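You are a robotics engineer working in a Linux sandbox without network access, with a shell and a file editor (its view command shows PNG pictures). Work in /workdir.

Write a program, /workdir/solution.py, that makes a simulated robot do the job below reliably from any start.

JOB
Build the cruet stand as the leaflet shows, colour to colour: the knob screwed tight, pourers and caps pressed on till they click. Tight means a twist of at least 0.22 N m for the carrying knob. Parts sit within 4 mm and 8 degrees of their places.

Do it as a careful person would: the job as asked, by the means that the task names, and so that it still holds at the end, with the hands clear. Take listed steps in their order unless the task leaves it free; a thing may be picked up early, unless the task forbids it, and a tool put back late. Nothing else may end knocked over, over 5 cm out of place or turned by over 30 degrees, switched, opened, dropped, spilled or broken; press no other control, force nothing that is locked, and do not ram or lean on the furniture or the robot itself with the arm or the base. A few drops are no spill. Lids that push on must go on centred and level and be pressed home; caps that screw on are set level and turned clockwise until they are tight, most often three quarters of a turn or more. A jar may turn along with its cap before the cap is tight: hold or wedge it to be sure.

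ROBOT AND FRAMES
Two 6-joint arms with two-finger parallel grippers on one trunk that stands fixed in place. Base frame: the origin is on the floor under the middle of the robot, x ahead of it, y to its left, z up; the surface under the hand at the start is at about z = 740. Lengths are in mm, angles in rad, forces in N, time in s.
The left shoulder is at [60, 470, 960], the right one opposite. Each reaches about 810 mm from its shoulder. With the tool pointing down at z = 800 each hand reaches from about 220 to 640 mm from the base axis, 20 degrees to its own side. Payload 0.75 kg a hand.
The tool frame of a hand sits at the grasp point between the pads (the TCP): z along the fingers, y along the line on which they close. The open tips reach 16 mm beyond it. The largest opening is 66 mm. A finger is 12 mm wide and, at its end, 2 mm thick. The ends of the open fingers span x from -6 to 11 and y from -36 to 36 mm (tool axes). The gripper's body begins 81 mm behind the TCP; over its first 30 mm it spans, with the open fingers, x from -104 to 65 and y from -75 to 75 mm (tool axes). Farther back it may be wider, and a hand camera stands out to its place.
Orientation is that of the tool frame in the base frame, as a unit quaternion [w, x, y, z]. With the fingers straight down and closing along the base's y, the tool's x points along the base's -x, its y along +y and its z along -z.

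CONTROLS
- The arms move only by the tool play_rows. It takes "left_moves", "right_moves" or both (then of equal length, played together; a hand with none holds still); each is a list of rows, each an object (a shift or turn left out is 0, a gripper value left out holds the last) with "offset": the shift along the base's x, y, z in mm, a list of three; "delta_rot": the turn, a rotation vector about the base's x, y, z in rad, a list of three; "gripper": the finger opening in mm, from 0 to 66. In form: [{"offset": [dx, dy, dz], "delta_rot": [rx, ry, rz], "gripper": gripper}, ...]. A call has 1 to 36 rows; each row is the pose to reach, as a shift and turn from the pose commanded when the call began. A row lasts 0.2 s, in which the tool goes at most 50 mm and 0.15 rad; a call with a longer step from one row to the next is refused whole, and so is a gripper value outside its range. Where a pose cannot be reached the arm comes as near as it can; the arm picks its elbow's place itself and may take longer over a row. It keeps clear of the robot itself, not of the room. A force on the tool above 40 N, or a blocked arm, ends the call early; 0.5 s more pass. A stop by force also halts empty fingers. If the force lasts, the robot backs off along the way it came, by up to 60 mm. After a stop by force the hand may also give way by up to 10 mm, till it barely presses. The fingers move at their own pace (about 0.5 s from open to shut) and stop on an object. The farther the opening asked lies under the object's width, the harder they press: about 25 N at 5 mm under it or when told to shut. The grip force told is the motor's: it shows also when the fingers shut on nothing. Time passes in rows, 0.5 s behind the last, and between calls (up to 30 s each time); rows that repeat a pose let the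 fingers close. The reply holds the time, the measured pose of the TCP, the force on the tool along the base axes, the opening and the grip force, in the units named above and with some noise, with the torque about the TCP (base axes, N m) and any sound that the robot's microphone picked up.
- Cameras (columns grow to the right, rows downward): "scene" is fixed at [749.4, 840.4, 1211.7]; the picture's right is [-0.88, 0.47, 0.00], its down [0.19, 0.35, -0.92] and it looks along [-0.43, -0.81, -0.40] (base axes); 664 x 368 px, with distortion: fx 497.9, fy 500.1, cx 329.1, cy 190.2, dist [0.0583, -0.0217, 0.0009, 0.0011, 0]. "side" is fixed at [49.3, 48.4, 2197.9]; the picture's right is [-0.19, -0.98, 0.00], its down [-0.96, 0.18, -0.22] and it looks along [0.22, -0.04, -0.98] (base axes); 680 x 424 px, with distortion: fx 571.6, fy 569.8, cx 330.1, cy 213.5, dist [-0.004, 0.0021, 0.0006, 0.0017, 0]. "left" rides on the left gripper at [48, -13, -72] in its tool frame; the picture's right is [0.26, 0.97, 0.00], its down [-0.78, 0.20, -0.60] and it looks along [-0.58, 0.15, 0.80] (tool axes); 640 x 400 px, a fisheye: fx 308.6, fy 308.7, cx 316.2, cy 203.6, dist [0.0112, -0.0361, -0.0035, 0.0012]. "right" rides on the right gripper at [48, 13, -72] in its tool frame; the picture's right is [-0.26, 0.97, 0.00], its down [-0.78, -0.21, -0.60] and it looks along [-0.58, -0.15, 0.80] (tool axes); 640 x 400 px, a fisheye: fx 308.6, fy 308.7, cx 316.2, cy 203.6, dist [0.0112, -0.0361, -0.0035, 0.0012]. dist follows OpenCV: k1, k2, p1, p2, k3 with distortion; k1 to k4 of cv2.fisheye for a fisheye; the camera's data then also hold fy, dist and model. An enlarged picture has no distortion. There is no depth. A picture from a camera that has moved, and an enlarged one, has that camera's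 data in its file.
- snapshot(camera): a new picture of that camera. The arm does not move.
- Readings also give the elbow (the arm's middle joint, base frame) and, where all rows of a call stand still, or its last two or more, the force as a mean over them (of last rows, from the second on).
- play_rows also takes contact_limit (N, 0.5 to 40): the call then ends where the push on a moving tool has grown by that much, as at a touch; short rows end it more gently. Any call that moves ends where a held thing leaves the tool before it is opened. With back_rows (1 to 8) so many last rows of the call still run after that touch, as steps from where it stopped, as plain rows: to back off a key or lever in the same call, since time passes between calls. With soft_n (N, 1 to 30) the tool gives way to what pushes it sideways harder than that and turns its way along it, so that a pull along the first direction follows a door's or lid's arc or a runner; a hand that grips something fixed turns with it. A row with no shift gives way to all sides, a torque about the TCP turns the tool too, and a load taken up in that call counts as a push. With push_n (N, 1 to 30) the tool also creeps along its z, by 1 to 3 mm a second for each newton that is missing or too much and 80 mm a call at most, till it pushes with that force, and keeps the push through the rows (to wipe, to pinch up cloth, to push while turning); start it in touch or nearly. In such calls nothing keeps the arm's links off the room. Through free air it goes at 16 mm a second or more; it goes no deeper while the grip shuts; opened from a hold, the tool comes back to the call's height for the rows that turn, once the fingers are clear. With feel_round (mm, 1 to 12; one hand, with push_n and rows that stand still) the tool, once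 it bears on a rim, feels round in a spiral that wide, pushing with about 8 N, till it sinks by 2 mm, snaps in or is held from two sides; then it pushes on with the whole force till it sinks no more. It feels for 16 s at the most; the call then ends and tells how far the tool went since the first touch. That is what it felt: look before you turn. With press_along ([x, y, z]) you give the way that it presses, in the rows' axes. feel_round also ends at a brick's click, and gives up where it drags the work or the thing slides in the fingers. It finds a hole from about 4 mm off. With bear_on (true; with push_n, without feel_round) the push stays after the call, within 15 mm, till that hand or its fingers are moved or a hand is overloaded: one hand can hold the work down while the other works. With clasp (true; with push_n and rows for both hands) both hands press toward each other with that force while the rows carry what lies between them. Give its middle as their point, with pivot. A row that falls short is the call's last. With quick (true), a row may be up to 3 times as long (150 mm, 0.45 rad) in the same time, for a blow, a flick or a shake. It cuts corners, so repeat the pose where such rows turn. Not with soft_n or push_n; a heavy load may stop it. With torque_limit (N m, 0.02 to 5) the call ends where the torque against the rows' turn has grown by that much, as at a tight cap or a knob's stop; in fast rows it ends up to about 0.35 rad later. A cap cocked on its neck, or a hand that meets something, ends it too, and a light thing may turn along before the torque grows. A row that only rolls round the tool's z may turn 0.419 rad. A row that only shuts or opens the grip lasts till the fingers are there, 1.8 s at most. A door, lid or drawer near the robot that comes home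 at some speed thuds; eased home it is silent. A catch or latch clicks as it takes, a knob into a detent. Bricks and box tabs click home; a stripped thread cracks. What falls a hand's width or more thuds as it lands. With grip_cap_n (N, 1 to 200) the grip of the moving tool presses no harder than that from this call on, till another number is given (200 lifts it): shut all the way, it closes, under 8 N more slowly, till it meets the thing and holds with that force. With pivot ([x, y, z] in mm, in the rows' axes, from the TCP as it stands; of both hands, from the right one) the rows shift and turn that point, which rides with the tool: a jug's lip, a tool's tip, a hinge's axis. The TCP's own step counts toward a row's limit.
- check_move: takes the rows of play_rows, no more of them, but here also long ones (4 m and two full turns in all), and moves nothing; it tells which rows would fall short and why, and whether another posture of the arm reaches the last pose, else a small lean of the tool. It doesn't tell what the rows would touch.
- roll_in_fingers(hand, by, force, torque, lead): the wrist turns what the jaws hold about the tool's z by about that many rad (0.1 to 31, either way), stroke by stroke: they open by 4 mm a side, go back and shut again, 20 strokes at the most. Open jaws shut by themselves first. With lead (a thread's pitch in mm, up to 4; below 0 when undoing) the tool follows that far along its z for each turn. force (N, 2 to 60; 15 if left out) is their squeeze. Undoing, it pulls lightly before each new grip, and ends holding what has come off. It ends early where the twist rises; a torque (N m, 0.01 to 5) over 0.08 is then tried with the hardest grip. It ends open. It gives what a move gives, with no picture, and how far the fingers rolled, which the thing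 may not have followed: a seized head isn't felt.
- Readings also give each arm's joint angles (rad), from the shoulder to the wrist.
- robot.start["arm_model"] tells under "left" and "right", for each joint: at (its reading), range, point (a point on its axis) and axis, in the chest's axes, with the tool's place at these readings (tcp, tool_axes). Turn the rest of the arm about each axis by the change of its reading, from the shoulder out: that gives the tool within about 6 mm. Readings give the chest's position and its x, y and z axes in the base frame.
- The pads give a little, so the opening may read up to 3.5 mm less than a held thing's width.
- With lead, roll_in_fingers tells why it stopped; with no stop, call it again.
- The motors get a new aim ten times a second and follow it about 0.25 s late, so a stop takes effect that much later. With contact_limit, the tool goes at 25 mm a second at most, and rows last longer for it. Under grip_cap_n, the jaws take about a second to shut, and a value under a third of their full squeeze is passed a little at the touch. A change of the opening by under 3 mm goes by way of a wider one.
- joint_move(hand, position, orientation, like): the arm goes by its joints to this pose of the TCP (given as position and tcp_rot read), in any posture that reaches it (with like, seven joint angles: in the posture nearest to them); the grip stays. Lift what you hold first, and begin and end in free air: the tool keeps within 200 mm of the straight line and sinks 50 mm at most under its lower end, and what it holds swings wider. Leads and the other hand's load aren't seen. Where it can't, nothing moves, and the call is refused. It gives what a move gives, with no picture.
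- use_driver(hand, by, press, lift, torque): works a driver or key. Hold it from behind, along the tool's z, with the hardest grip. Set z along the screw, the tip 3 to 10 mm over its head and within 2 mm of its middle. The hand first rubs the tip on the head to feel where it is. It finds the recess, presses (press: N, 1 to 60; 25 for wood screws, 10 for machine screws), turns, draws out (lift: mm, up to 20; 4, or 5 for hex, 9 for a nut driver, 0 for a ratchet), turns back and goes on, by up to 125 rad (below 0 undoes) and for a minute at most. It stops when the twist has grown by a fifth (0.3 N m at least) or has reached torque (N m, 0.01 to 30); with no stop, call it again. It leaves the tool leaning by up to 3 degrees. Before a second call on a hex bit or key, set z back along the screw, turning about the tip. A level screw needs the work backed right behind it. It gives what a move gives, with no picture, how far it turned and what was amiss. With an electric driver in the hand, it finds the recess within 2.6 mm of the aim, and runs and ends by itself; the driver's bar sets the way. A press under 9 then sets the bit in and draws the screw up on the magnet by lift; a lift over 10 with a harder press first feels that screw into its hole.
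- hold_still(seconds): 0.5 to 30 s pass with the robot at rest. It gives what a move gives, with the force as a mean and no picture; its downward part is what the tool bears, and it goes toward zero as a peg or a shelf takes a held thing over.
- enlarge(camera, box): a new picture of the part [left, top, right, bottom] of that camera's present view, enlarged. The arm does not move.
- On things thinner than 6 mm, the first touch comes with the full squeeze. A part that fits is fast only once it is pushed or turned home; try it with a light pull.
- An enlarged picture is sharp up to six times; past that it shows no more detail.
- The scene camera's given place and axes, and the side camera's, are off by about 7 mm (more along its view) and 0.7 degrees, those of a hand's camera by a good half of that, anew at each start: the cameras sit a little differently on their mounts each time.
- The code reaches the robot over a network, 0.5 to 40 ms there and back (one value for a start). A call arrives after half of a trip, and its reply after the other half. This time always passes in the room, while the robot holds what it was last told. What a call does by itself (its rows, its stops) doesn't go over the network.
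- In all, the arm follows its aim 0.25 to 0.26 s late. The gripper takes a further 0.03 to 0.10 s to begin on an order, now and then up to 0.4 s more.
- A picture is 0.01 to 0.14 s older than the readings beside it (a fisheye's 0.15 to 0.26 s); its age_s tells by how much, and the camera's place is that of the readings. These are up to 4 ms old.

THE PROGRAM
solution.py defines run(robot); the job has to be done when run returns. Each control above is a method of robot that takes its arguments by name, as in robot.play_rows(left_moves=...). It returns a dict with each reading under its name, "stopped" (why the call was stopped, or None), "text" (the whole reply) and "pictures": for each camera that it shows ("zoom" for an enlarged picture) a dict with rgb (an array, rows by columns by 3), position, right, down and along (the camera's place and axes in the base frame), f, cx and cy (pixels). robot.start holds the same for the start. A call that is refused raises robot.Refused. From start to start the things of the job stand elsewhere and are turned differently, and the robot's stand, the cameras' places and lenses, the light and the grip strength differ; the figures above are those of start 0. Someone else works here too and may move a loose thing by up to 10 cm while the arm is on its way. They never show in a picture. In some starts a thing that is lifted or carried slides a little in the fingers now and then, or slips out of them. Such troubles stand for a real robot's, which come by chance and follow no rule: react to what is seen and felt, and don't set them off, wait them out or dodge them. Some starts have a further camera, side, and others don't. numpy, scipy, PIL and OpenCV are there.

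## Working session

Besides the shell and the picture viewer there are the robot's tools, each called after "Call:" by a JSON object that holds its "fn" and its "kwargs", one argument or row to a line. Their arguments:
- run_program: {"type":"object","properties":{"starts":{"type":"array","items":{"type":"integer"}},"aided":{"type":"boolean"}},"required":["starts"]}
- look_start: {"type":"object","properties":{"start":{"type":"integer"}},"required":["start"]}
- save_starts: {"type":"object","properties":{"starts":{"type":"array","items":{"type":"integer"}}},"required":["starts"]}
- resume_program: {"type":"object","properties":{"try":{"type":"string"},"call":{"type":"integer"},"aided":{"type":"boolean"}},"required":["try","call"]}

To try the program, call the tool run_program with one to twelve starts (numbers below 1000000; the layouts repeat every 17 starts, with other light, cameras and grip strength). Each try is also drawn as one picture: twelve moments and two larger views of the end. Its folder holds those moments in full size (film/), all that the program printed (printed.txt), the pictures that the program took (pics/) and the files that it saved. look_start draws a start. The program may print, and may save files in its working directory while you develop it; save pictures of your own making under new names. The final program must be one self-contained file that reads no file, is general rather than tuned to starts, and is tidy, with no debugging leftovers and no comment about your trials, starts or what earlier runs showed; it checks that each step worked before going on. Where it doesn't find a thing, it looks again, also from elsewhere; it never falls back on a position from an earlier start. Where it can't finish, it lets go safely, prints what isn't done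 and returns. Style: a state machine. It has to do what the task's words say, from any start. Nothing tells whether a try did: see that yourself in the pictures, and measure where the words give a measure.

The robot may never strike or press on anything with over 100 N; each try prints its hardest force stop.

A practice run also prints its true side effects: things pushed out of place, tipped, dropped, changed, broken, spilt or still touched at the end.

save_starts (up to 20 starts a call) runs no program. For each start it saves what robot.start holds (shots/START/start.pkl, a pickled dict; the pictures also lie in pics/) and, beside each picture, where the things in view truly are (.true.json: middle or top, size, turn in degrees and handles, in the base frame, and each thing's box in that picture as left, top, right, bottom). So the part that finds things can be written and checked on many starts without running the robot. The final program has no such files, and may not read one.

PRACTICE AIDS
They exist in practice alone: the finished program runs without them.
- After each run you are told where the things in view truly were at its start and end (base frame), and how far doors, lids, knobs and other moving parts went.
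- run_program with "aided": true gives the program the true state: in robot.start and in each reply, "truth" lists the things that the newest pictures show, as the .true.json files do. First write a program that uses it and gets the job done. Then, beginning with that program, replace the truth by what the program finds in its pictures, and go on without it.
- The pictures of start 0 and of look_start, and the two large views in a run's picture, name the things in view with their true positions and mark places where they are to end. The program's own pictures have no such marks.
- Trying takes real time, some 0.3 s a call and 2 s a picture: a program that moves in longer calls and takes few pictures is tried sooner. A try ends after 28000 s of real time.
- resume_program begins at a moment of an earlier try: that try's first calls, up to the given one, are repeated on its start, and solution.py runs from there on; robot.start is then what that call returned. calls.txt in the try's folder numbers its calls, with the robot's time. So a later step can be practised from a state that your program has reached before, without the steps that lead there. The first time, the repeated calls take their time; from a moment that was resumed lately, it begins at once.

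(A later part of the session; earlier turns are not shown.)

```bash
cd /workdir; cat src/a_head.py src/b_arm.py src/d_rig.py
```

```text
"""Builds the cruet stand with two arms, by the pictures of the two hand cameras."""

import itertools
import re
from contextlib import suppress
from dataclasses import dataclass, replace
from enum import Enum, auto
from functools import cached_property, lru_cache

import cv2
import numpy as np
from scipy import fft, ndimage, sparse
from scipy.spatial import ConvexHull, cKDTree
from scipy.spatial.transform import Rotation

# --------------------------------------------------------------------------- geometry

TABLE_Z = 740.0
UP = np.array([0.0, 0.0, 1.0])


def dot(a, b):
    return np.einsum("...i,...i->...", a, b)


def norm(v):
    return np.sqrt(dot(v, v))


def unit(v):
    return v / (norm(v)[..., None] + 1e-12)


def cross(a, b):
    a, b, next_, last = np.asarray(a), np.asarray(b), (1, 2, 0), (2, 0, 1)
    return a.take(next_, -1) * b.take(last, -1) - a.take(last, -1) * b.take(next_, -1)


def rot_x(a):
    c, s = np.cos(a), np.sin(a)
    return np.array([[1, 0, 0], [0, c, -s], [0, s, c]])


def rot_y(a):
    c, s = np.cos(a), np.sin(a)
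    return np.array([[c, 0, s], [0, 1, 0], [-s, 0, c]])


def rot_z(a):
    c, s = np.cos(a), np.sin(a)
    return np.array([[c, -s, 0], [s, c, 0], [0, 0, 1]])


def rot_of(vector):
    return cv2.Rodrigues(np.array(vector, float))[0]


def vector_of(rot):
    return Rotation.from_matrix(rot).as_rotvec()


def rot_between(a, b):
    """The smallest turn that takes the direction a to the direction b."""
    axis = cross(a, b)
    if norm(axis) < 1e-9:
        return np.eye(3) if np.dot(a, b) > 0 else rot_x(np.pi)
    return rot_of(unit(axis) * np.arctan2(norm(axis), np.dot(a, b)))


def angle_between(a, b):
    return np.arctan2(norm(cross(a, b)), np.dot(a, b))


def frame(position=(0, 0, 0), rot=None):
    pose = np.eye(4)
    pose[:3, 3] = position
    if rot is not None:
        pose[:3, :3] = rot
    return pose


def inverse(pose):
    return frame(-pose[:3, 3] @ pose[:3, :3], pose[:3, :3].T)


def apply(pose, points):
    return np.asarray(points) @ pose[:3, :3].T + pose[:3, 3]


def shifted(pose, offset):
    return frame(pose[:3, 3] + offset, pose[:3, :3])


def turned(pose, rot, about):
    """The pose after a turn (base axes) about a point."""
    return frame(about + rot @ (pose[:3, 3] - about), rot @ pose[:3, :3])


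def skew(v):
    """Cross-product matrices of a stack of vectors."""
    return cross(np.eye(3), v[..., None, :])


def ring(radius, z, count):
    a = (np.arange(count) + 0.5) * 2 * np.pi / count
    return np.c_[radius * np.cos(a), radius * np.sin(a), np.full(count, float(z))]


# --------------------------------------------------------------------------- the arms

UPPER_ARM, FOREARM, HAND_LENGTH = 305.86, 300.03, 199.76
UPPER_ARM_RISE = 1.375
WRIST_TO_TOOL = np.array([[0.0, 0, 1], [0, 1, 0], [-1, 0, 0]])
JOINT_LOW = np.array([-2.95, -1.7, 0.5, -2.95, 0.25, -2.95])
JOINT_HIGH = np.array([2.95, 1.19, 3.0, 2.95, 2.1, 2.95])
SLACK = np.array([0.09, 0.028, 0.1, 0.09, 0.09, 0.09])  # by how much a correction may pass these
OUTWARD_LEAN = 0.125  # the most that an upper arm may lean toward the wall
JOINT_PLAY = np.array([4.2, 12.0, 10.0, 3.4, 2.5, 7.5]) * 1e-3  # rad of aim lost to friction
JOINT_SAG = np.array([[0, 0, 0], [18.5, 7.5, 2], [0, 10, 5], [0, 0, 11], [0, 0, 5], [0, 0, 0]]) * 1e-3
JOINT_STIFFNESS = np.array([60.0, 300.0, 300.0, 13.0, 40.0, 12.0]) * 1e3  # N mm per rad
OPEN = 66.0
PAD = np.array([2.0, 0.0, 8.0])  # middle of the pads, in the tool frame


def tool_rot(heading, lean):
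    """Tool axes with level jaws; the fingers lean from straight down toward the heading."""
    return rot_z(heading) @ rot_y(np.pi - lean)


def camera_pose(picture):
    axes = np.array([picture["right"], picture["down"], picture["along"]], float).T
    return frame(picture["position"], Rotation.from_matrix(axes).as_matrix())


class Linkage:
    """Kinematics of one arm, in terms of its joint readings."""

    def __init__(self, shoulder):
        self.shoulder = np.array(shoulder, float)
        self.footing = np.eye(3)  # how the arm's foot is tilted
        self.offsets = np.zeros(6)  # true joint angles minus their readings

    def chain(self, q):
        """Elbow, wrist, the six joint axes and the tool's pose."""
        q = q + self.offsets
        waist = self.footing @ rot_z(q[0])
        elbow = self.shoulder + waist @ rot_y(q[1] - UPPER_ARM_RISE)[:, 0] * UPPER_ARM
        forearm = waist @ rot_y(q[1] + q[2] - np.pi / 2) @ rot_x(q[3])
        wrist = elbow + forearm[:, 0] * FOREARM
        hand = forearm @ rot_y(q[4]) @ rot_x(q[5])
        axes = np.array([waist[:, 2], waist[:, 1], waist[:, 1],
                         forearm[:, 0], forearm[:, 1], hand[:, 0]])
        return elbow, wrist, axes, frame(wrist + hand[:, 0] * HAND_LENGTH, hand @ WRIST_TO_TOOL)

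    def fk(self, q):
        return self.chain(q)[3]

    def jacobian(self, q, point=None):
        """Shift and turn of a point that rides with the tool, for each joint."""
        elbow, wrist, axes, tool = self.chain(q)
        pivots = np.array([self.shoulder, self.shoulder, elbow, wrist, wrist, wrist])
        point = tool[:3, 3] if point is None else point
        return np.c_[cross(axes, point - pivots), axes].T

    def ik(self, tool, lenient=False):
        """Joint readings for a tool pose, or None where it is out of comfortable reach."""
        wrist = (tool[:3, 3] - tool[:3, 2] * HAND_LENGTH - self.shoulder) @ self.footing
        span = np.sqrt(wrist @ wrist)
        if not 150 < span < UPPER_ARM + FOREARM:
            return None
        heading, rise = np.arctan2(wrist[1], wrist[0]), np.arcsin(wrist[2] / span)
        upper = np.arccos((UPPER_ARM**2 + span**2 - FOREARM**2) / (2 * UPPER_ARM * span))
        lower = np.arccos((FOREARM**2 + span**2 - UPPER_ARM**2) / (2 * FOREARM * span))
        shoulder = UPPER_ARM_RISE - rise - upper
        m = (self.footing @ rot_z(heading) @ rot_y(lower - rise)).T @ tool[:3, :3] @ WRIST_TO_TOOL.T
        q = np.array([heading, shoulder, np.pi / 2 - shoulder - rise + lower,
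                      np.arctan2(m[1, 0], -m[2, 0]), np.arccos(min(1.0, max(-1.0, m[0, 0]))),
                      np.arctan2(m[0, 1], m[0, 2])]) - self.offsets
        outward = np.sin(min(shoulder, 0)) * np.sin(heading) * np.sign(self.shoulder[1])
        within = (np.maximum(JOINT_LOW - q, q - JOINT_HIGH) < lenient * SLACK).all()
        return q if within and outward < OUTWARD_LEAN + 0.03 * lenient else None

    def sag(self, q):
        """How far the arm's weight pulls each joint from its aim."""
        elbow, wrist, axes, tool = self.chain(q)
        links = unit(np.array([elbow - self.shoulder, wrist - elbow, tool[:3, 2]]))
        return (axes @ cross(links, -UP).T * JOINT_SAG).sum(1)


class Arm(Linkage):
    """An arm as it truly is, with its camera and its last known state."""

    def __init__(self, name, start):
        self.name = name
        self.side = 1 if name == "left" else -1
        super().__init__([60.0, 470.0 * self.side, 960.0])
        self.told = Linkage(self.shoulder)  # the arm as its controller takes it to be
        self.signs = np.array([-self.side, 1, 1, -self.side, 1, -self.side])
        self.read(start)
        self.aim = self.q - self.sag(self.q)
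        self.way = np.zeros(6)  # from -1 to 1, the side of its play that each joint's aim is on
        self.lens = start["pictures"][name]
        self.told_mount = inverse(self.told.fk(self.q)) @ camera_pose(self.lens)
        self.mount_error = np.eye(4)
        self.gain = np.ones(3)  # the camera's white balance
        self.held = None

    def read(self, reply):
        """Blend the coarse joint readings with the finer reading of the tool's pose."""
        coarse = np.delete(reply[self.name + "_joint angles"], 2) * self.signs
        tool = self.told.fk(coarse)
        rot = Rotation.from_quat(np.roll(reply[self.name + "_tcp_rot"], -1)).as_matrix()
        miss = np.r_[reply[self.name + "_position"] - tool[:3, 3], vector_of(rot @ tool[:3, :3].T)]
        weight = np.array([5.0] * 3 + [1500.0] * 3)
        jac = self.told.jacobian(coarse) * weight[:, None]
        self.q = coarse + np.linalg.solve(jac.T @ jac + np.eye(6) * 1800.0**2,
                                          jac.T @ (miss * weight))
        self.opening = reply[self.name + "_opening"]
        self.grip_force = reply[self.name + "_gripper_force"]

    def take_up_play(self, step):
        """The change of aim that lets the joints start on this step."""
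        way, self.way = self.way, np.clip(self.way + step / 0.001, -1, 1)
        return (self.way - way) * JOINT_PLAY

    def strain(self, q, wrench):
        """The change of aim with which the pads exert a force and torque."""
        return self.jacobian(q, apply(self.fk(q), PAD)).T @ wrench / JOINT_STIFFNESS

    @property
    def tool(self):
        return self.fk(self.q)

    @property
    def mount(self):
        return self.told_mount @ self.mount_error


# --------------------------------------------------------------------------- the robot

ROW_SHIFT, ROW_TURN, ROWS_PER_CALL = 47.0, 0.14, 36
BRISK, GENTLE = 28.0, 9.0  # mean mm per row
WIDE_BOX = [120, 0, 510, 290]
WEIGHTS = {"cruet": 1.6}  # N


class Setback(Exception):
    """Something did not go as planned."""


class Blocked(Setback):
    """There is no room for a move; nothing has moved."""


class Awry(Setback):
    """The part is held in a way that won't do."""


def ease(count):
    """Shares of a way for so many rows, with a soft start and end."""
    t = np.arange(1, count + 1) / count
    return t * t * (3 - 2 * t)


def pose_change(before, after):
    return after[:3, 3] - before[:3, 3], vector_of(after[:3, :3] @ before[:3, :3].T)


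def push(down=0.0, twist=0.0):
    """The wrench of a downward force in N and a counter-clockwise twist in N m."""
    return np.array([0, 0, -down, 0, 0, 1000 * twist])


class Rig:
    """The robot's calls, put in terms of joint aims and base-frame points."""

    def __init__(self, robot):
        self.robot = robot
        self.arms = [Arm(name, robot.start) for name in ("left", "right")]
        self.heard = []
        self.still = True

    def other(self, arm):
        return self.arms[arm is self.arms[0]]

    def call(self, control, **arguments):
        try:
            reply = getattr(self.robot, control)(**arguments)
        except self.robot.Refused as refusal:
            raise Blocked(f"a move was refused: {refusal}") from refusal
        for arm in self.arms:
            arm.read(reply)
            if arm.held:
                arm.held.pose = arm.tool @ arm.grip
        self.heard += re.findall("snap|pop|crack", str(reply.get("heard", "")))
        self.still = control == "hold_still"
        self.reply = reply
        return reply

    def clicked(self):
        return self.heard[-1:] == ["snap"]

    def play(self, arm, aims, grip=None, **options):
        """Play a row for each joint aim, or several where the step to it is long."""
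        rows = [arm.aim]
        for aim in aims:
            shift, turn = pose_change(arm.told.fk(rows[-1]), arm.told.fk(aim))
            count = 1 + int(max(norm(shift) / ROW_SHIFT, norm(turn) / ROW_TURN))
            rows += list(np.linspace(rows[-1], aim, count + 1)[1:])
        for batch in np.array_split(rows[1:], 1 + (len(rows) - 2) // ROWS_PER_CALL):
            changes = [pose_change(arm.told.fk(arm.aim), arm.told.fk(aim)) for aim in batch]
            moves = [{"offset": shift.tolist(), "delta_rot": turn.tolist()} for shift, turn in changes]
            if grip is not None:
                moves[0]["gripper"] = float(min(grip, OPEN))
            reply = self.call("play_rows", **{arm.name + "_moves": moves}, **options)
            arm.aim = batch[-1]
            DEV.motion(arm, len(batch))  # DEV
            if reply["stopped"] or "now the measured one" in reply["text"]:
                arm.aim, arm.way = arm.q, np.clip(arm.sag(arm.q) / JOINT_PLAY, -1, 1)
                raise Setback(f"the {arm.name} arm was stopped: {reply['stopped']}")

    def swing(self, arm, q):
        """Go by the joints, through free air; this also sets the aim afresh."""
        aim = q - arm.sag(q)
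        pose = arm.told.fk(aim)
        self.call("joint_move", hand=arm.name, position=pose[:3, 3].tolist(),
                  orientation=np.roll(Rotation.from_matrix(pose[:3, :3]).as_quat(), 1).tolist(),
                  like=np.insert(aim * arm.signs, 2, 0.0).tolist())
        arm.aim, arm.way = aim, np.zeros(6)

    def glide(self, arm, legs, pace=BRISK, wrench=None, **options):
        """Follow lists of joint angles, making up for sag and friction."""
        if wrench is None:
            wrench = push(-WEIGHTS.get(arm.held and arm.held.kind, 0.0))
        aims, last = [], arm.q
        for leg in legs:
            path = np.array([last, *leg])
            poses = [arm.fk(q) for q in path]
            rows = np.cumsum([0] + [max(norm(shift) / pace, norm(turn) / 0.085) + 1e-6
                                    for shift, turn in map(pose_change, poses, poses[1:])])
            for share in ease(2 + int(rows[-1])) if rows[-1] > 0.02 else []:
                q = np.array([np.interp(share * rows[-1], rows, joint) for joint in path.T])
                arm.take_up_play(q - last)
                aims.append(q - arm.sag(q) + arm.way * JOINT_PLAY + arm.strain(q, wrench))
                last = q
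        DEV.asked = last, wrench, None  # DEV
        self.play(arm, aims or [arm.aim], **options)

    def slide(self, arm, tool, pace=GENTLE, **options):
        """Take the tool along a straight line."""
        begin = arm.tool
        shift, turn = pose_change(begin, tool)
        leg = [arm.ik(frame(begin[:3, 3] + share * shift, rot_of(share * turn) @ begin[:3, :3]), lenient=True)
               for share in np.linspace(0, 1, 2 + int(norm(shift) / 5))[1:]]
        if any(q is None for q in leg):
            raise Setback(f"the {arm.name} arm cannot reach that far")
        self.glide(arm, [leg], pace, **options)

    def steer(self, arm, point, shift):
        """Shift a point of the tool a little; the wrist, which has least friction, corrects sideways."""
        jacobian = arm.jacobian(arm.q, point)
        fine = np.r_[shift[:2] / max(1, norm(shift[:2]) / 2.5), 0, 0, 0, 0]
        weighted = jacobian * np.array([1, 1, 0.15, 20, 20, 5])[:, None]
        step = np.linalg.solve(weighted.T @ weighted + np.diag(np.repeat([500.0, 5.0], 3) ** 2), weighted.T @ fine)
        rest = np.r_[shift[:2] - fine[:2], min(shift[2] - jacobian[2] @ step, -0.3), 0, 0, 0]
        step += np.linalg.solve(jacobian, rest)
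        DEV.asked = arm.q + step, shift, point  # DEV
        self.play(arm, [arm.aim + step + arm.take_up_play(step)] * 2)

    def relax(self, arm):
        """Stay in place without pressing."""
        arm.way = np.zeros(6)
        self.play(arm, [arm.q - arm.sag(arm.q)] * 2)

    def set_fingers(self, arm, opening):
        self.play(arm, [arm.aim] * 2, opening)

    def picture(self, arm, box):
        if not self.still:
            self.call("hold_still", seconds=0.5)
        reply = self.robot.enlarge(camera=arm.name, box=[float(v) for v in box])
        view, other = View(arm, reply["pictures"]["zoom"]), self.other(arm)
        view.other_hand = [Body(finger_blocks(round(other.opening)) + palm_blocks(other.side), other.tool)]
        return view

    def close_up(self, arm, centre, radius):
        """An enlarged picture of a ball in the base frame."""
        local = apply(inverse(arm.tool @ arm.mount), centre)
        rim = local + ring(radius, 0, 16) @ rot_between(UP, unit(local)).T
        pixels = fisheye_pixels(arm.lens, rim)
        size = np.array(arm.lens["rgb"].shape[1::-1])
        low = np.clip(pixels.min(0), 0, size - 40)
        return self.picture(arm, np.r_[low, np.clip(pixels.max(0), low + 40, size)])


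# Poses of the left hand (x, y, z, heading, lean, roll); the right hand takes their mirror images.
PARKED = (300, 420, 1030, 0, 0, 0)
SURVEY = [(470, 380, 1040, 0.1, 0.1, -0.2), (460, 170, 1000, 1.2, 0.6, 0.4),
          (520, 260, 1000, 1.3, 0.8, -0.2), (300, 50, 1020, 0.7, 0.6, 0.0),
          (230, 230, 1050, 0.8, 0.5, 0.8), (250, -20, 1040, -0.9, 0.6, -0.4),
          (500, -10, 1050, -1.1, 0.7, 0.9), (520, 120, 1070, -1.4, 0.6, 0.9),
          (590, 390, 1010, -0.9, 0.0, 1.2), (560, 380, 1010, -1.7, 0.0, 0.2),
          (550, 380, 1060, -1.6, -0.3, 0.0), (360, 390, 1010, -1.9, -0.3, -0.2),
          (360, 390, 1040, -0.6, 0.4, 0.3), (370, 400, 1000, -1.8, 0.1, -1.0)]


def posture(arm, row):
    x, y, z, heading, lean, roll = np.multiply(row, [1, arm.side] * 3)
    return arm.told.ik(frame([x, y, z], tool_rot(heading, lean) @ rot_z(roll))) - arm.offsets
```

```bash
cd /workdir; cat src/h_job.py
```

```text
# --------------------------------------------------------------------------- the job

IN_HAND = np.array([4, 4, 6, 0.1, 0.1, 0.05])
FIXED = np.array([2, 2, 1, 0.002, 0.002, 0.01])
SEEN = 0.42  # the least match of a thing that is where it is thought to be
MOST_SETBACKS = 10  # for one part


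class State(Enum):
    SURVEY = auto()
    SEARCH = auto()
    CHOOSE = auto()
    LOOK = auto()
    REACH = auto()
    GRASP = auto()
    SET_DOWN = auto()
    CARRY = auto()
    ALIGN = auto()
    INSERT = auto()
    PRESS = auto()
    SCREW = auto()
    RELEASE = auto()
    CHECK = auto()
    INSPECT = auto()
    RECOVER = auto()
    GIVE_UP = auto()
    END = auto()


class Lost(Setback):
    """A thing is not where it was thought to be."""


class Job:
    """The state machine. Each state is a method of the same name that returns the next state."""

    def __init__(self, robot):
        self.rig = Rig(robot)
        self.state = State.SURVEY
        self.scene = self.planner = None
        self.steps = []
        self.step = self.part = None  # the step of the leaflet in hand, and its part
        self.move = None  # that step, or one that puts the part down in between
        self.arm = self.rig.arms[0]
        self.pick = self.place = None  # stances of the hand
        self.in_the_way = []  # what will have been built when a part that is moved early is needed
        self.views = []
        self.trouble = None
        self.setbacks = self.searches = 0

    def run(self):
        while self.state is not State.END:
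            DEV.state(self)  # DEV
            try:
                self.state = getattr(self, self.state.name.lower())()
            except Setback as trouble:
                print(f"Setback: {trouble}")
                DEV.log("SETBACK", trouble)  # DEV
                self.trouble, self.state = trouble, State.RECOVER

    # ----- moving

    def travel(self, arm, tool, opening=None):
        q = arm.ik(tool, lenient=True)
        if q is None:
            raise Setback(f"the {arm.name} arm cannot reach that far")
        if norm(q - arm.q) > 0.03 or opening is not None and abs(opening - arm.opening) > 2:
            widest = max(arm.opening, opening or 0)
            self.rig.glide(arm, self.planner.route(arm, q, widest), grip=opening)

    def park(self, arm):
        if norm(posture(arm, PARKED) - arm.q) > 0.1:
            self.travel(arm, arm.fk(posture(arm, PARKED)))

    def lift(self, arm, rise):
        """Raise the hand by so much, or as far as the arm goes straight up."""
        self.rig.glide(arm, [self.planner.shaft(arm, arm.q, np.arange(5, rise + 1, 5))], GENTLE)

    def nearest_arm(self, point):
        return min(self.rig.arms, key=lambda arm: (bool(arm.held), norm(point - arm.shoulder)))

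    def has_grip(self):
        return abs(self.arm.opening - self.pick.width + 1) < 3.5

    def let_go(self):
        self.rig.relax(self.arm)
        self.arm.held = None
        self.rig.set_fingers(self.arm, max(self.pick.width, self.arm.opening) + RELEASE_OPENING)

    def hold(self):
        """The hand's present stance in the frame of the part."""
        return Stance(0, self.arm, inverse(self.arm.grip), self.pick.width)

    def tool_for(self, height):
        """The tool pose that holds the part square to its place, this far above it."""
        goal, grip = self.move.goal, self.arm.grip
        rot = (self.place.tool @ grip)[:3, :3]
        rot = rot_between(rot[:, 2], goal[:3, 2]) @ rot
        if self.part.kind == "guard":
            rot = max((goal[:3, :3] @ rot_z(spin) for spin in QUARTERS), key=lambda r: r[:, 0] @ rot[:, 0])
        return frame(goal[:3, 3] + height * UP, rot) @ inverse(grip)

    def miss(self):
        """From the part's foot to its place."""
        return self.move.goal[:3, 3] - self.part.foot

    def height(self):
        return -self.miss()[2]

    def lower_to(self, height, most_lag=11):
        """Go down in short steps that also correct sideways. Tells whether the part got that low."""
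        aimed = self.height()
        while self.height() > height + 1 and self.height() - aimed < most_lag:
            step = min(3.5, self.height() - height + 1)
            self.rig.steer(self.arm, self.part.foot, np.r_[self.miss()[:2], -step])
            aimed -= step
            DEV.log("lower", height, "aimed", aimed, self.miss(), self.rig.reply[self.arm.name + "_force"])  # DEV
        return self.height() <= height + 1

    def close_on_part(self, tool):
        """Ease the open fingers down to this pose and shut them."""
        rig, arm = self.rig, self.arm
        rig.slide(arm, shifted(tool, 9 * UP))
        for _ in range(7):
            miss = apply(tool, PAD) - apply(arm.tool, PAD)
            DEV.log("grasp miss", miss)  # DEV
            if miss[2] > -0.7:
                break
            rig.steer(arm, apply(arm.tool, PAD), np.r_[miss[:2], max(miss[2], -4)])
        self.take_hold()

    def take_hold(self):
        arm, part = self.arm, self.part
        self.rig.set_fingers(arm, 0)
        DEV.log("closed", arm.opening, arm.grip_force, self.pick.width)  # DEV
        if not self.has_grip():
            raise Setback(f"the fingers missed the {part}")
        arm.held, arm.grip = part, inverse(arm.tool) @ part.pose
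        arm.grip[1, 3] = 0

    # ----- looking

    def fit_part(self, tag, spreads, views, starts, rare_starts=()):
        """Fit the part, and what else is named, from several poses. Returns the cameras' shifts."""
        part, screens = self.part, self.scene.others(*spreads)
        before = {body: body.pose for body in spreads if body is not part}
        logged = [body.pose for body in spreads]  # DEV

        def adjust(reach=7):
            for body, pose in before.items():
                body.pose = pose
            return fit(spreads, views, screens, reach, 0.6)

        adjust(4)
        improve(part, starts, adjust)
        improve(part, rare_starts, adjust, SEEN + 0.08)
        shifts = adjust(4)
        DEV.look(tag, views, list(spreads), screens, shifts, logged)  # DEV
        return shifts

    def expect(self, body, match):
        if match < SEEN - 0.05 * min(self.searches, 3):
            raise Lost(f"the {body} is not where it was")

    def both_views(self):
        """Close-ups of the part and the mouth of its place, by the working hand and by the other."""
        arm, part = self.arm, self.part
        mouth = self.step.goal[:3, 3] + min(self.step.entry, self.height() + part.height) * UP
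        size = {"cruet": 75, "guard": 85, "column": 55}.get(part.kind, 38)
        middle = (part.foot + mouth) / 2
        return [self.rig.close_up(arm, (middle + part.middle) / 2, min(size, 55)),
                self.rig.close_up(self.rig.other(arm), middle, size)]

    def measure(self):
        """Find how the part sits in the fingers, and where its place is."""
        arm, part, base = self.arm, self.part, self.step.base
        views = self.both_views()
        if not self.has_grip():
            raise Setback(f"the {part} has slipped")
        slid = [shifted(part.pose, rise * UP) for rise in (0, -7, 5, -14, -22, -32)]
        swung = [turned(pose, rot_of(angle * arm.tool[:3, 1]), apply(arm.tool, PAD))
                 for angle in (0.3, -0.3, 0.7, -0.7, 1.1, -1.1) for pose in slid[:2]]
        shifts = self.fit_part("measure", {part: IN_HAND, base: FIXED}, views, slid[:3], slid[3:] + swung)
        for body in (part, base):
            body.pose = shifted(body.pose, -shifts[0])
        if part.match < SEEN - 0.1:
            raise Setback(f"the {part} cannot be made out in the fingers")
        arm.grip = inverse(views[0].tool) @ part.pose

    def follow_stand(self):
        for step in self.steps:
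            if step.done:
                step.part.pose = step.goal

    def look_round(self, arm, go):
        """Wide views of the arm's half of the table; go(q) takes the arm to each posture."""
        views = []
        for row in SURVEY:
            with suppress(Blocked):
                go(posture(arm, row))
                views.append(self.rig.picture(arm, WIDE_BOX))
        go(posture(arm, PARKED))
        return views

    def look_closer(self, centre):
        """Wide views into the corners round a place."""
        views = []
        for spot in np.r_[centre[:2], TABLE_Z] + ring(125, 15, 5) @ rot_z(self.searches):
            arm = self.nearest_arm(spot)
            with suppress(Blocked):
                self.park(self.rig.other(arm))
                stance = self.planner.viewpoint(arm, spot, spot + ring(25, 0, 8), (300, 360), lambda sight: -sight[2])
                self.travel(arm, stance.tool, OPEN)
                views.append(self.rig.picture(arm, WIDE_BOX))
        return views

    # ----- states

    def survey(self):
        """Look at the whole table, work out the arms' errors from that, and find everything."""
        rig, views = self.rig, []
        for arm in rig.arms:
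            rig.swing(arm, posture(arm, PARKED))
        for arm in rig.arms:
            views += self.look_round(arm, lambda q: rig.swing(arm, q))
        points = calibrate(rig.arms, views)
        for arm in rig.arms:
            arm.gain = TABLE_COLOUR / Evidence([v for v in views if v.arm is arm]).table_colour()
        self.scene = Scene(views, points)
        DEV.survey(self, views, points)  # DEV
        self.planner = Planner(rig, self.scene)
        self.steps = leaflet_steps(self.scene)
        return State.CHOOSE

    def search(self):
        """Look the table over again, and find what has moved or is missing."""
        rig, scene, views = self.rig, self.scene, []
        for arm in rig.arms:
            self.park(arm)
        for arm in rig.arms:
            if not arm.held:
                views += self.look_round(arm, lambda q: self.travel(arm, arm.fk(q), OPEN))
        for body in (self.part, scene.stand) if self.searches else ():
            if body and body.pose is not None:
                views += self.look_closer(body.middle)
        self.searches += 1
        evidence = Evidence(views)
        if scene.stand.pose is None or not scene.confirm(scene.stand, evidence):
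            for step in self.steps:
                if step.done:
                    step.part.pose = None
            scene.find([scene.stand], evidence)
            if scene.stand.pose is None:
                raise Lost("the stand is not to be seen")
        self.follow_stand()
        loose = [step.part for step in self.steps if not step.done and step.part is not self.arm.held]
        scene.find([part for part in loose if part.pose is None or not scene.confirm(part, evidence)], evidence)
        DEV.survey(self, views, None)  # DEV
        return State.CARRY if self.arm.held else State.CHOOSE

    def choose(self):
        """Take up the next step; but first fetch out what the built stand would shut in."""
        waiting = [step for step in self.steps if not step.done]
        if not waiting:
            return State.INSPECT
        if self.scene.stand.pose is None:
            raise Lost("the stand is not to be seen")
        self.step, self.in_the_way = self.planner.next_step(self.steps, self.setbacks // 2)
        self.part = self.step.part
        missing = [step.part for step in waiting if step.part.pose is None]
        if self.part in missing or missing and len(waiting) == len(self.steps) and not self.searches:
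            raise Lost(f"the {missing[0]} is not to be seen")
        return State.LOOK

    def look(self):
        """Look at the part from near by."""
        part, arm = self.part, self.nearest_arm(self.part.middle)
        self.park(self.rig.other(arm))
        probes = apply(part.pose, part.skin[::1 + len(part.skin) // 20])
        stance = self.planner.viewpoint(arm, part.middle, probes, (220, 280, 340),
                                        lambda sight: 1 - abs(abs(sight @ part.axis) - 0.75))
        self.travel(arm, stance.tool, OPEN)
        self.views = [self.rig.close_up(arm, part.middle, part.radius + 25)]
        self.fit_part("look", {part: UPRIGHT if part.axis[2] > 0.9999 else LOOSE / 4}, self.views, [part.pose])
        self.expect(part, part.match)
        return State.REACH

    def reach(self):
        """Plan the grip, bring the hand over the part and look at it once more."""
        part = self.part
        self.pick, self.move = self.planner.transfer(self.step, self.in_the_way)
        self.arm = arm = self.pick.arm
        DEV.log("pick", DEV.desc(self.pick), self.move is self.step)  # DEV
        self.park(self.rig.other(arm))
        self.travel(arm, shifted(self.pick.tool, 28 * UP), self.pick.width + PICK_OPENING)
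        pads = apply(inverse(part.pose) @ self.pick.tool, PAD)
        self.views.append(self.rig.close_up(arm, part.middle, part.radius + 15))
        shifts = self.fit_part("reach", {part: LOOSE / 4}, self.views, [part.pose])
        self.expect(part, part.view_matches[-1] + 0.05)
        part.pose = shifted(part.pose, -shifts[-1])
        self.pick.tool = shifted(self.pick.tool, apply(part.pose, pads) - apply(self.pick.tool, PAD))
        return State.GRASP

    def grasp(self):
        self.close_on_part(self.pick.tool)
        self.lift(self.arm, 25)
        if not self.has_grip():
            raise Setback(f"the {self.part} has slipped")
        return State.CARRY if self.move is self.step else State.SET_DOWN

    def set_down(self):
        """Put the part down where it can be picked up better."""
        self.place = self.planner.picking(self.part, self.move.goal, self.hold(), self.planner.space())
        if self.move is self.step or not self.place:
            self.place, self.move = self.planner.putting_down(self.part, self.hold())
        self.travel(self.arm, self.tool_for(30))
        self.rig.slide(self.arm, self.tool_for(14))
        self.lower_to(-3, 8)
        return State.RELEASE

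    def carry(self):
        """Bring the other hand's camera to watch, and the part over its place."""
        rig, arm, step, stand = self.rig, self.arm, self.step, self.scene.stand
        watcher = rig.other(arm)
        self.move, self.place = step, self.planner.placing(step, self.hold(), self.planner.space())
        DEV.log("place", DEV.desc(self.place))  # DEV
        if not self.place:
            raise Awry(f"the {self.part} cannot be put on as it is held")
        hover, mouth = self.tool_for(step.entry + 12), step.goal[:3, 3] + step.entry * UP
        own_sight = unit(mouth - (hover @ arm.mount)[:3, 3])
        probes = mouth + np.vstack([ring(6, z, 6) for z in (0, 13, 20)])
        stance = self.planner.viewpoint(
            watcher, mouth, probes, (190, 240, 300), lambda sight: 0.2 + norm(cross(sight, own_sight)),
            self.planner.other_hand(watcher)[:1] + self.planner.other_hand(watcher, hover)[:1])
        DEV.log("watch", DEV.desc(stance))  # DEV
        self.travel(watcher, stance.tool, OPEN)
        view = rig.close_up(watcher, stand.foot + 50 * UP, 115)
        seen = stand.at(stand.pose)
        fit({seen: UPRIGHT}, [view], self.scene.others(stand), 6, 0.1)
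        DEV.look("stand", [view], [seen], self.scene.others(stand), None, [stand.pose])  # DEV
        self.expect(stand, seen.match)
        stand.pose = upright(seen)
        self.follow_stand()
        self.travel(arm, self.tool_for(step.entry + 26))
        return State.ALIGN

    def align(self):
        """Square the part up over its place."""
        arm, step = self.arm, self.step
        grip = arm.grip
        self.rig.heard.clear()
        self.measure()
        self.expect(step.base, step.base.match + 0.1)
        shift, turn = pose_change(inverse(grip), inverse(arm.grip))
        if norm(shift) > 4 or norm(turn) > 0.15:
            self.setbacks += 0.25
            return State.CARRY if self.setbacks < MOST_SETBACKS else State.GIVE_UP
        self.rig.slide(arm, self.tool_for(step.entry + 16))
        self.lower_to(step.entry + 9)
        self.measure()
        return State.INSERT

    def insert(self):
        """Lower the part into its place. Where it catches, look, lift it a little and try again."""
        step, kind = self.step, self.part.kind
        last = {"pourer": State.PRESS, "cap": State.PRESS, "knob": State.SCREW}.get(kind, State.RELEASE)
        gates = [step.entry] + [NECK_TOP - step.spot[2, 3]] * (kind == "guard")
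        for gate in gates:
            if self.height() > gate + 12:
                self.rig.slide(self.arm, self.tool_for(gate + 9))
            for attempt in itertools.count(1):
                self.lower_to(gate - 7)
                self.measure()
                DEV.log("gate", gate, attempt, self.miss())  # DEV
                if self.height() < gate - 3.5 and norm(self.miss()[:2]) < 3.5:
                    break
                if attempt == 4:
                    raise Setback(f"the {self.part} does not go in")
                self.lift(self.arm, gate + 10 - self.height())
                self.rig.slide(self.arm, self.tool_for(gate + 13))
        if last is State.RELEASE:
            drop = self.place.lift
            if self.height() > drop + 12:
                self.rig.slide(self.arm, self.tool_for(drop + 5))
            self.lower_to(drop if drop > 2 else -1, 14)
        return last

    def press(self):
        """Press until the part clicks; in between, let it settle and take hold afresh."""
        rig, arm = self.rig, self.arm
        for most in (11, 14, 17):
            for force in range(5, most + 1, 3):
                if not rig.clicked():
                    rig.slide(arm, self.tool_for(max(0, self.height() - 2)), wrench=push(force))
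                    DEV.log("press", force, self.miss(), rig.reply[arm.name + "_force"])  # DEV
            if rig.clicked():
                return State.RELEASE
            self.let_go()
            self.lift(arm, 15)
            self.part.pose = shifted(self.step.goal, 1.5 * UP)
            self.close_on_part(self.planner.pressing(self.step, self.place).tool)
        raise Setback(f"the {self.part} does not click")

    def release(self):
        self.let_go()
        self.part.pose = self.move.goal
        self.lift(self.arm, 30)
        return State.CHECK if self.move is self.step else State.CHOOSE

    def check(self):
        """See that the part sits in its place."""
        part, step = self.part, self.step
        stuck = [shifted(step.goal, rise * UP) for rise in np.arange(0, min(step.entry, 45) + 1, 6)]
        self.fit_part("check", {part: IN_HAND, step.base: FIXED}, self.both_views(), stuck[:2], stuck[2:])
        DEV.log("checked", self.miss(), np.degrees(angle_between(part.axis, UP)))  # DEV
        self.expect(part, part.match + 0.05)
        if norm(self.miss()) > 3.2 or angle_between(part.axis, UP) > 0.12:
            raise Setback(f"the {part} does not sit in its place")
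        print(f"The {part} is in its place.")
        step.done, self.setbacks, self.searches = True, 0, 0
        self.planner.shunned.clear()
        self.follow_stand()
        return State.CHOOSE

    def inspect(self):
        for arm in self.rig.arms:
            self.park(arm)
        return State.END

    def recover(self):
        """Get clear, and decide where to take the work up again."""
        arm, part = self.arm, self.part
        self.setbacks += 1
        if self.setbacks > MOST_SETBACKS:
            return State.GIVE_UP
        if not self.steps:
            return State.SURVEY
        self.planner.shun_last_choices()
        if arm.held and not self.has_grip() and arm.opening < 8:
            arm.held = None
            part.pose = frame(np.r_[part.foot[:2], TABLE_Z])
            self.rig.set_fingers(arm, self.pick.width + RELEASE_OPENING)
            return State.SEARCH
        if arm.held:
            self.lift(arm, 25)
            if isinstance(self.trouble, Lost):
                return State.SEARCH
            return State.SET_DOWN if isinstance(self.trouble, Awry) or int(self.setbacks) % 3 == 0 else State.CARRY
        if arm.grip_force > 5:
            self.let_go()
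        return State.SEARCH if isinstance(self.trouble, Lost) or int(self.setbacks) % 3 == 0 else State.CHOOSE

    def give_up(self):
        """Put down what is held, take the hands away and say what is left."""
        if self.arm.held:
            with suppress(Setback):
                self.set_down()
            with suppress(Setback):
                self.let_go()
        for arm in self.rig.arms if self.steps else ():
            with suppress(Setback):
                self.park(arm)
        left = ", ".join(str(step.part) for step in self.steps if not step.done)
        print(f"Not done: {left or 'the whole job'} ({self.trouble}).")
        return State.END


def run(robot):
    Job(robot).run()
```

```bash
cd /workdir; cat src/g_plan.py
```

```text
# --------------------------------------------------------------------------- planning

# Where a part may be gripped: the height along its axis and its width there, the best first.
GRIPS = {"cruet": [(64, 48), (112, 24)], "column": [(93, 20), (60, 20)], "guard": [(11, 21), (15, 21)],
         "collar": [(9, 26)], "washer": [(2, 24), (7, 24)], "knob": [(56, 34), (13, 22)],
         "pourer": [(23, 27)], "cap": [(11.5, 14)]}
LEANS = np.radians(np.r_[-150:0:15, 0:30:10, 30:85:6, 90:151:10])
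SPINS = np.radians(np.arange(0, 360, 10))
QUARTERS = np.arange(4) * np.pi / 2
AWKWARD = 5.0  # the cost beyond which putting a part down in between is considered
FLOOR_GAP, PASSING_GAP = 1.3, 22.0
PICK_OPENING, RELEASE_OPENING = 11, 7  # beyond the part's width


@dataclass(eq=False)
class Step:
    """A part and its place on another; it is guided for the last `entry` mm of its way down."""

    part: Part
    base: Body
    spot: np.ndarray
    entry: float
    done: bool = False

    @property
    def goal(self):
        return self.base.pose @ self.spot

    @property
    def most_drop(self):
        """How far the part may be left to slide down the rod by itself."""
        slides = self.entry and self.part.kind in ("column", "guard", "collar", "washer")
        return min(self.entry - 7, 40) if slides else 2


def leaflet_steps(scene):
    part, stand = scene.part, scene.stand
    on_rod = {"column": DECK_Z, "guard": 121, "collar": 137, "washer": 149, "knob": 151}
    return [*[Step(part("cruet", c), stand, frame((*SEAT_SPOTS[c], SEAT_Z)), 12) for c in COLOURS],
            *[Step(part(kind), stand, frame(z * UP), ROD_TOP - z) for kind, z in on_rod.items()],
            *[Step(part("pourer", c), part("cruet", c), frame(109 * UP), 16) for c in COLOURS],
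            *[Step(part("cap", c), part("pourer", c), frame(44 * UP), 12) for c in COLOURS]]


@dataclass
class Stance:
    """A pose of a hand, and how awkward it is."""

    cost: float = np.inf
    arm: Arm = None
    tool: np.ndarray = None
    width: float = 0.0
    lift: float = 0.0  # by which the hand stays above the proper hold

    def __lt__(self, other):
        return self.cost < other.cost

    def __bool__(self):
        return bool(np.isfinite(self.cost))


@lru_cache(maxsize=None)
def holds_of(arm, kind):
    """Stances in a part's own frame that grip it and keep the rest of the hand off it."""
    part, holds = Part(kind, COLOURS[0], frame()), []
    spins = np.radians(np.arange(0, 90, 7.5)) if kind == "guard" else [0]
    for (rank, (height, width)), lean, spin in itertools.product(enumerate(GRIPS[kind]), LEANS, spins):
        rot = tool_rot(spin, lean)
        tool = frame(height * UP - rot @ PAD, rot)
        if part.gap(apply(tool, hand_skin(arm.side, width + 4)), 2) > 0.9:
            holds.append(Stance(0.6 * rank + 0.3 * abs(lean - 0.8), arm, tool, width))
    return holds


def strain_cost(q):
    """Grows as the elbow or the wrist comes near to being straight."""
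    return 0.12 / (q[2] - 0.38) + 0.06 / (q[4] - 0.15) + 0.05 * (abs(q[3]) + abs(q[5]))


class Planner:
    """Chooses poses and ways for the hands that keep clear of the scene."""

    def __init__(self, rig, scene):
        self.rig, self.scene = rig, scene
        self.last_sight = UP
        self.shunned = []  # lines of sight after which something went wrong

    def shun_last_choices(self):
        self.shunned.append(self.last_sight)

    def space(self, without=(), extra=(), floors=True):
        """The free space; what the hands hold is left out."""
        scene, held = self.scene, [arm.held for arm in self.rig.arms]
        fittings = [Body(tray.pieces[1:], tray.pose) for tray in scene.trays]
        return Space([*scene.others(*without, *held), *scene.fixtures, *fittings, *extra,
                      *(scene.floors if floors else ())])

    def other_hand(self, arm, tool=None):
        other = self.rig.other(arm)
        tool = other.tool if tool is None else tool
        held = [other.held.at(tool @ other.grip)] if other.held else []
        return [Body(finger_blocks(round(other.opening)) + palm_blocks(other.side), tool), *held]

    def skin(self, arm, q, opening):
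        """Points on the hand and the end of the forearm."""
        elbow, wrist, _, tool = arm.chain(q)
        forearm = np.vstack([ring(32, z, 10) for z in (50, 75, 100)]) @ rot_between(UP, unit(elbow - wrist)).T
        return np.vstack([apply(tool, hand_skin(arm.side, round(min(opening, OPEN)))), wrist + forearm])

    def stance(self, hold, part, play, space, rise, most_lift, lift_cost):
        """The best side from which to hold a part so; the hand may be lifted for room, and must be able to rise."""
        best, floors, arm, opening = Stance(), Space(self.scene.floors), hold.arm, hold.width + play
        tools = [part.pose @ frame(rot=rot_z(spin)) @ hold.tool
                 for spin in (QUARTERS if part.kind == "guard" else SPINS)]
        reachable = [(q, tool) for tool in tools if (q := arm.ik(tool)) is not None]
        for q, tool in sorted(reachable, key=lambda entry: strain_cost(entry[0])):
            above = arm.ik(shifted(tool, rise * UP))
            if above is None:
                continue
            cost = max(strain_cost(q), strain_cost(above))
            if cost + 0.5 > best.cost:
                continue
            points = self.skin(arm, q, opening)
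            low = points[points[:, 2] < TABLE_Z + 12]
            lifts = [lift for lift in np.r_[0:5.1:0.5, 8:41:4] if lift <= max(most_lift, 0)]
            lifts = list(itertools.dropwhile(
                lambda lift: len(low) and floors.gap(low + lift * UP, 2) < FLOOR_GAP, lifts))
            for lift in lifts[:1] + [lift for lift in lifts[1:] if lift % 4 == 0 and most_lift > 5]:
                gap = space.gap(points + lift * UP, 10)
                total = cost + lift * lift_cost + 5 / gap if gap > 1.2 else np.inf
                if total < best.cost and all(space.gap(points + (lift + z) * UP, 2) > 1.2 for z in (12, 25, 45)):
                    best = Stance(total, arm, shifted(tool, lift * UP), hold.width, lift)
                if cost + lift * lift_cost + 0.5 > best.cost:
                    break
        return best

    def picking(self, part, pose, hold, space):
        return self.stance(hold, part.at(pose), PICK_OPENING, space, 45, 5, 0.08)

    def placing(self, step, hold, space):
        return self.stance(hold, step.part.at(step.goal), RELEASE_OPENING, space, step.entry + 26,
                           step.most_drop, 0.02)

    def rated_holds(self, part, rate):
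        """The holds for which rate(hold) finds a stance, with its cost added, the best first."""
        holds = [replace(hold, cost=hold.cost + rate(hold).cost)
                 for arm in self.rig.arms for hold in holds_of(arm, part.kind)]
        return sorted(filter(None, holds))

    def best_hold(self, part, pose, holds, space):
        """The hold that costs least, together with picking the part up from this pose."""
        best = Stance()
        for hold in itertools.takewhile(lambda hold: hold.cost + 0.7 < best.cost, holds):
            best = min(best, replace(hold, cost=hold.cost + self.picking(part, pose, hold, space).cost))
        return best

    def resting_poses(self, part):
        """Poses in which the part could be put down on roomy, level spots."""
        scene, space = self.scene, self.space([part], floors=False)
        spots = np.array(list(itertools.product(np.arange(scene.near_edge + 45, 600, 25),
                                                np.arange(-450, 451, 25), [0.0])))
        spots[:, 2] = scene.ground(spots)
        rots = [rot_z(yaw) for yaw in (QUARTERS / 4 if part.kind == "guard" else [0])]
        if part.axis[2] < 0.3 and part.kind not in ("guard", "washer", "collar"):
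            rots += [rot_z(yaw) @ rot_y(np.pi / 2) for yaw in np.radians([90, 135, 180, 225, 270])]
        for rot in rots:
            skin = part.skin[::4] @ rot.T
            origin = -np.r_[skin.mean(0)[:2], (part.skin @ rot[2]).min()]
            sole = (skin + origin)[skin[:, 2] + origin[2] < 3]
            sole = (sole[:, None] + ring(14, 0, 6)).reshape(-1, 3)
            room = np.array([space.gap(skin + origin + spot, 44) - 0.01 * norm(abs(spot[:2]) - [420, 150])
                             if (scene.ground(sole + spot) == spot[2]).all() and np.isfinite(spot[2]) else 0
                             for spot in spots])
            for _ in range(8 if len(rots) == 1 else 4):
                spot = spots[room.argmax()]
                if room.max() > 12:
                    yield frame(spot + origin, rot)
                room[norm(spots - spot) < 90] = 0

    def transfer(self, step, in_the_way):
        """How to pick the part up, and the move to make: the step itself, or one that leads to it."""
        part, space, later = step.part, self.space([step.part]), self.space([step.part], in_the_way)
        if in_the_way:
            wanted, hold = self.rated_holds(part, lambda hold: Stance(0)), Stance()
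        else:
            wanted = self.rated_holds(part, lambda hold: self.placing(step, hold, space))
            hold = self.best_hold(part, part.pose, wanted, space)
        if hold.cost > AWKWARD:
            pickable = self.rated_holds(part, lambda hold: self.picking(part, part.pose, hold, space))
            for pose in self.resting_poses(part):
                first = self.best_hold(part, pose, pickable, later)
                if first:
                    first.cost += min(self.best_hold(part, pose, wanted, later).cost, 20 + norm(pose[:2, 3]))
                    if first < hold:
                        hold, step = first, Step(part, self.scene.table, pose, 0)
        if not hold:
            raise Setback(f"no hand can take hold of the {part}")
        return self.picking(part, part.pose, hold, space), step

    def putting_down(self, part, hold):
        """The stance and the move by which a held part is put on the table."""
        space = self.space()
        options = [(self.picking(part, pose, hold, space), Step(part, self.scene.table, pose, 0))
                   for pose in self.resting_poses(part)]
        if not any(stance for stance, _ in options):
            raise Blocked(f"there is no room to put the {part} down")
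        return min(options, key=lambda option: option[0].cost - 3 * option[1].spot[2, 2])

    def pressing(self, step, like):
        """A stance near to the given one that grips a part on its place squarely."""
        space = self.space([step.part])
        stances = [self.placing(step, hold, space) for hold in holds_of(like.arm, step.part.kind)]
        best = min(filter(None, stances), key=lambda stance: abs(stance.tool[2, 0] - like.tool[2, 0]), default=like)
        spin = vector_of(like.tool[:3, :3] @ best.tool[:3, :3].T)[2]
        return replace(best, tool=turned(best.tool, rot_z(spin), step.goal[:3, 3]))

    def next_step(self, steps, passes):
        """The step to take up, after passing over so many that are equally due.

        A part that could not be reached once the cruets stand comes first, with what will be in its way.
        """
        stand, built = self.scene.stand, {}
        for step in steps:
            built[step.part] = step.part.at(built.get(step.base, stand).pose @ step.spot)
        waiting = [step for step in steps if not step.done]
        for step in waiting if waiting[0].part.kind == "cruet" else ():
            part, before = step.part, list(built.values())[:steps.index(step)]
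            if part.kind != "cruet" and part.pose is not None and norm(part.middle - stand.foot) < 200:
                holds = self.rated_holds(part, lambda hold: Stance(0))
                if self.best_hold(part, part.pose, holds, self.space([part], before)).cost > AWKWARD and not passes:
                    return step, before
        kind = waiting[0].part.kind
        shoulder = self.rig.arms[kind != "cruet"].shoulder
        due = sorted((step for step in waiting if step.part.kind == kind),
                     key=lambda step: -norm(step.goal[:3, 3] - shoulder))
        return due[int(passes) % len(due)], []

    def viewpoint(self, arm, focus, probes, distances, merit, extra=()):
        """A pose from which the hand's camera sees the probes; merit(sight) rates its direction."""
        options, mount = [], arm.mount
        for heading, lean, distance in itertools.product(SPINS[::2], (0.15, 0.45, 0.75, 0.95), distances):
            rot = tool_rot(heading, lean)
            sight = rot @ mount[:3, :3] @ unit(np.array([0, -0.27, 1]))
            tool = frame(focus - distance * sight - rot @ mount[:3, 3], rot)
            q = arm.ik(tool)
            if q is not None:
                worth = merit(sight) * np.sqrt(distances[0] / distance) / (1 + 0.3 * strain_cost(q))
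                worth *= np.prod([min(1, 0.3 + 1.5 * norm(sight - other)) for other in self.shunned])
                options.append((worth, q, tool))
        best, space = Stance(), self.space(extra=extra)
        target = Body([Lathe(tube(0, 20, -20, 20), None)], frame(focus))
        for worth, q, tool in sorted(options, key=lambda option: -option[0]):
            if -worth > best.cost:
                break
            if space.gap(self.skin(arm, q, OPEN), 30) == 30:
                eye, seen = apply(tool, mount[:3, 3]), np.ones(len(probes), bool)
                for body in space.bodies:
                    if body.may_hide(target, eye) and body.gap(probes, 1) == 1:
                        seen &= ~body.hides(probes, eye)
                best = min(best, Stance(-worth * (0.05 + seen.mean() ** 2) / 1.05, arm, tool))
        if not best:
            raise Blocked(f"the {arm.name} hand finds no place to look from")
        self.last_sight = unit(focus - apply(best.tool, mount[:3, 3]))
        return best

    def shaft(self, arm, q, rises):
        """Joint angles straight above these, as far as the arm gets."""
        steps = (arm.ik(shifted(arm.fk(q), rise * UP), lenient=True) for rise in rises)
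        return [q, *itertools.takewhile(lambda step: step is not None, steps)]

    def crossing(self, arm, begin, end):
        """Joint angles from one posture to another; a held part stays level where the wrist allows it."""
        length = norm(arm.fk(begin)[:3, 3] - arm.fk(end)[:3, 3]) + 100 * norm(begin - end)
        direct = np.linspace(begin, end, 2 + int(length / 20))
        if not arm.held:
            return direct
        first, turn = arm.fk(begin)[:3, :3], pose_change(arm.fk(begin), arm.fk(end))[1]
        level = []
        for share, q in zip(np.linspace(0, 1, len(direct)), direct):
            rot = rot_of(share * turn) @ first
            level.append(arm.ik(frame(arm.chain(q)[1] + HAND_LENGTH * rot[:, 2], rot), lenient=True))
        level = [begin, *(q for q in level if q is not None), end]
        steps = norm(np.diff(level, axis=0))
        if steps.sum() > 1.6 * norm(end - begin) + 0.3:
            return direct
        return np.vstack([np.linspace(a, b, 2 + int(step / 0.15))[1:] for a, b, step in zip(level, level[1:], steps)])

    def route(self, arm, goal, opening):
        """Legs of joint angles to a goal: up, across and down, as low as leaves room."""
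        def shaft(q):
            straight = self.shaft(arm, q, range(20, 400, 20))
            raised = (straight[-1] - [0, 0.035 * k, 0, 0, 0, 0] for k in range(1, 20 - len(straight)))
            return straight + [step for step in raised if step[1] > 0]

        def gap(q):
            points = self.skin(arm, q, opening)
            if arm.held:
                points = np.vstack([points, apply(arm.fk(q) @ arm.grip, arm.held.skin[::3])])
            return space.gap(points, PASSING_GAP)

        space = self.space(extra=self.other_hand(arm))
        shafts = shaft(arm.q), shaft(goal)
        heights = np.array([arm.tool[2, 3], arm.fk(goal)[2, 3]])
        best, best_gap = None, 5.0
        for z in np.arange(heights.min(), 1160, 20):
            up, down = [own[:1 + max(0, round((z - height) / 20))] for own, height in zip(shafts, heights)]
            across = self.crossing(arm, up[-1], down[-1])
            least = PASSING_GAP
            for q in [across[-1], *across]:
                least = min(least, gap(q))
                if least <= best_gap:
                    break
            else:
                best, best_gap = [up, across, down[::-1]], least
                if least == PASSING_GAP:
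                    break
        if best is None:
            raise Setback(f"no free way for the {arm.name} arm")
        return best
```

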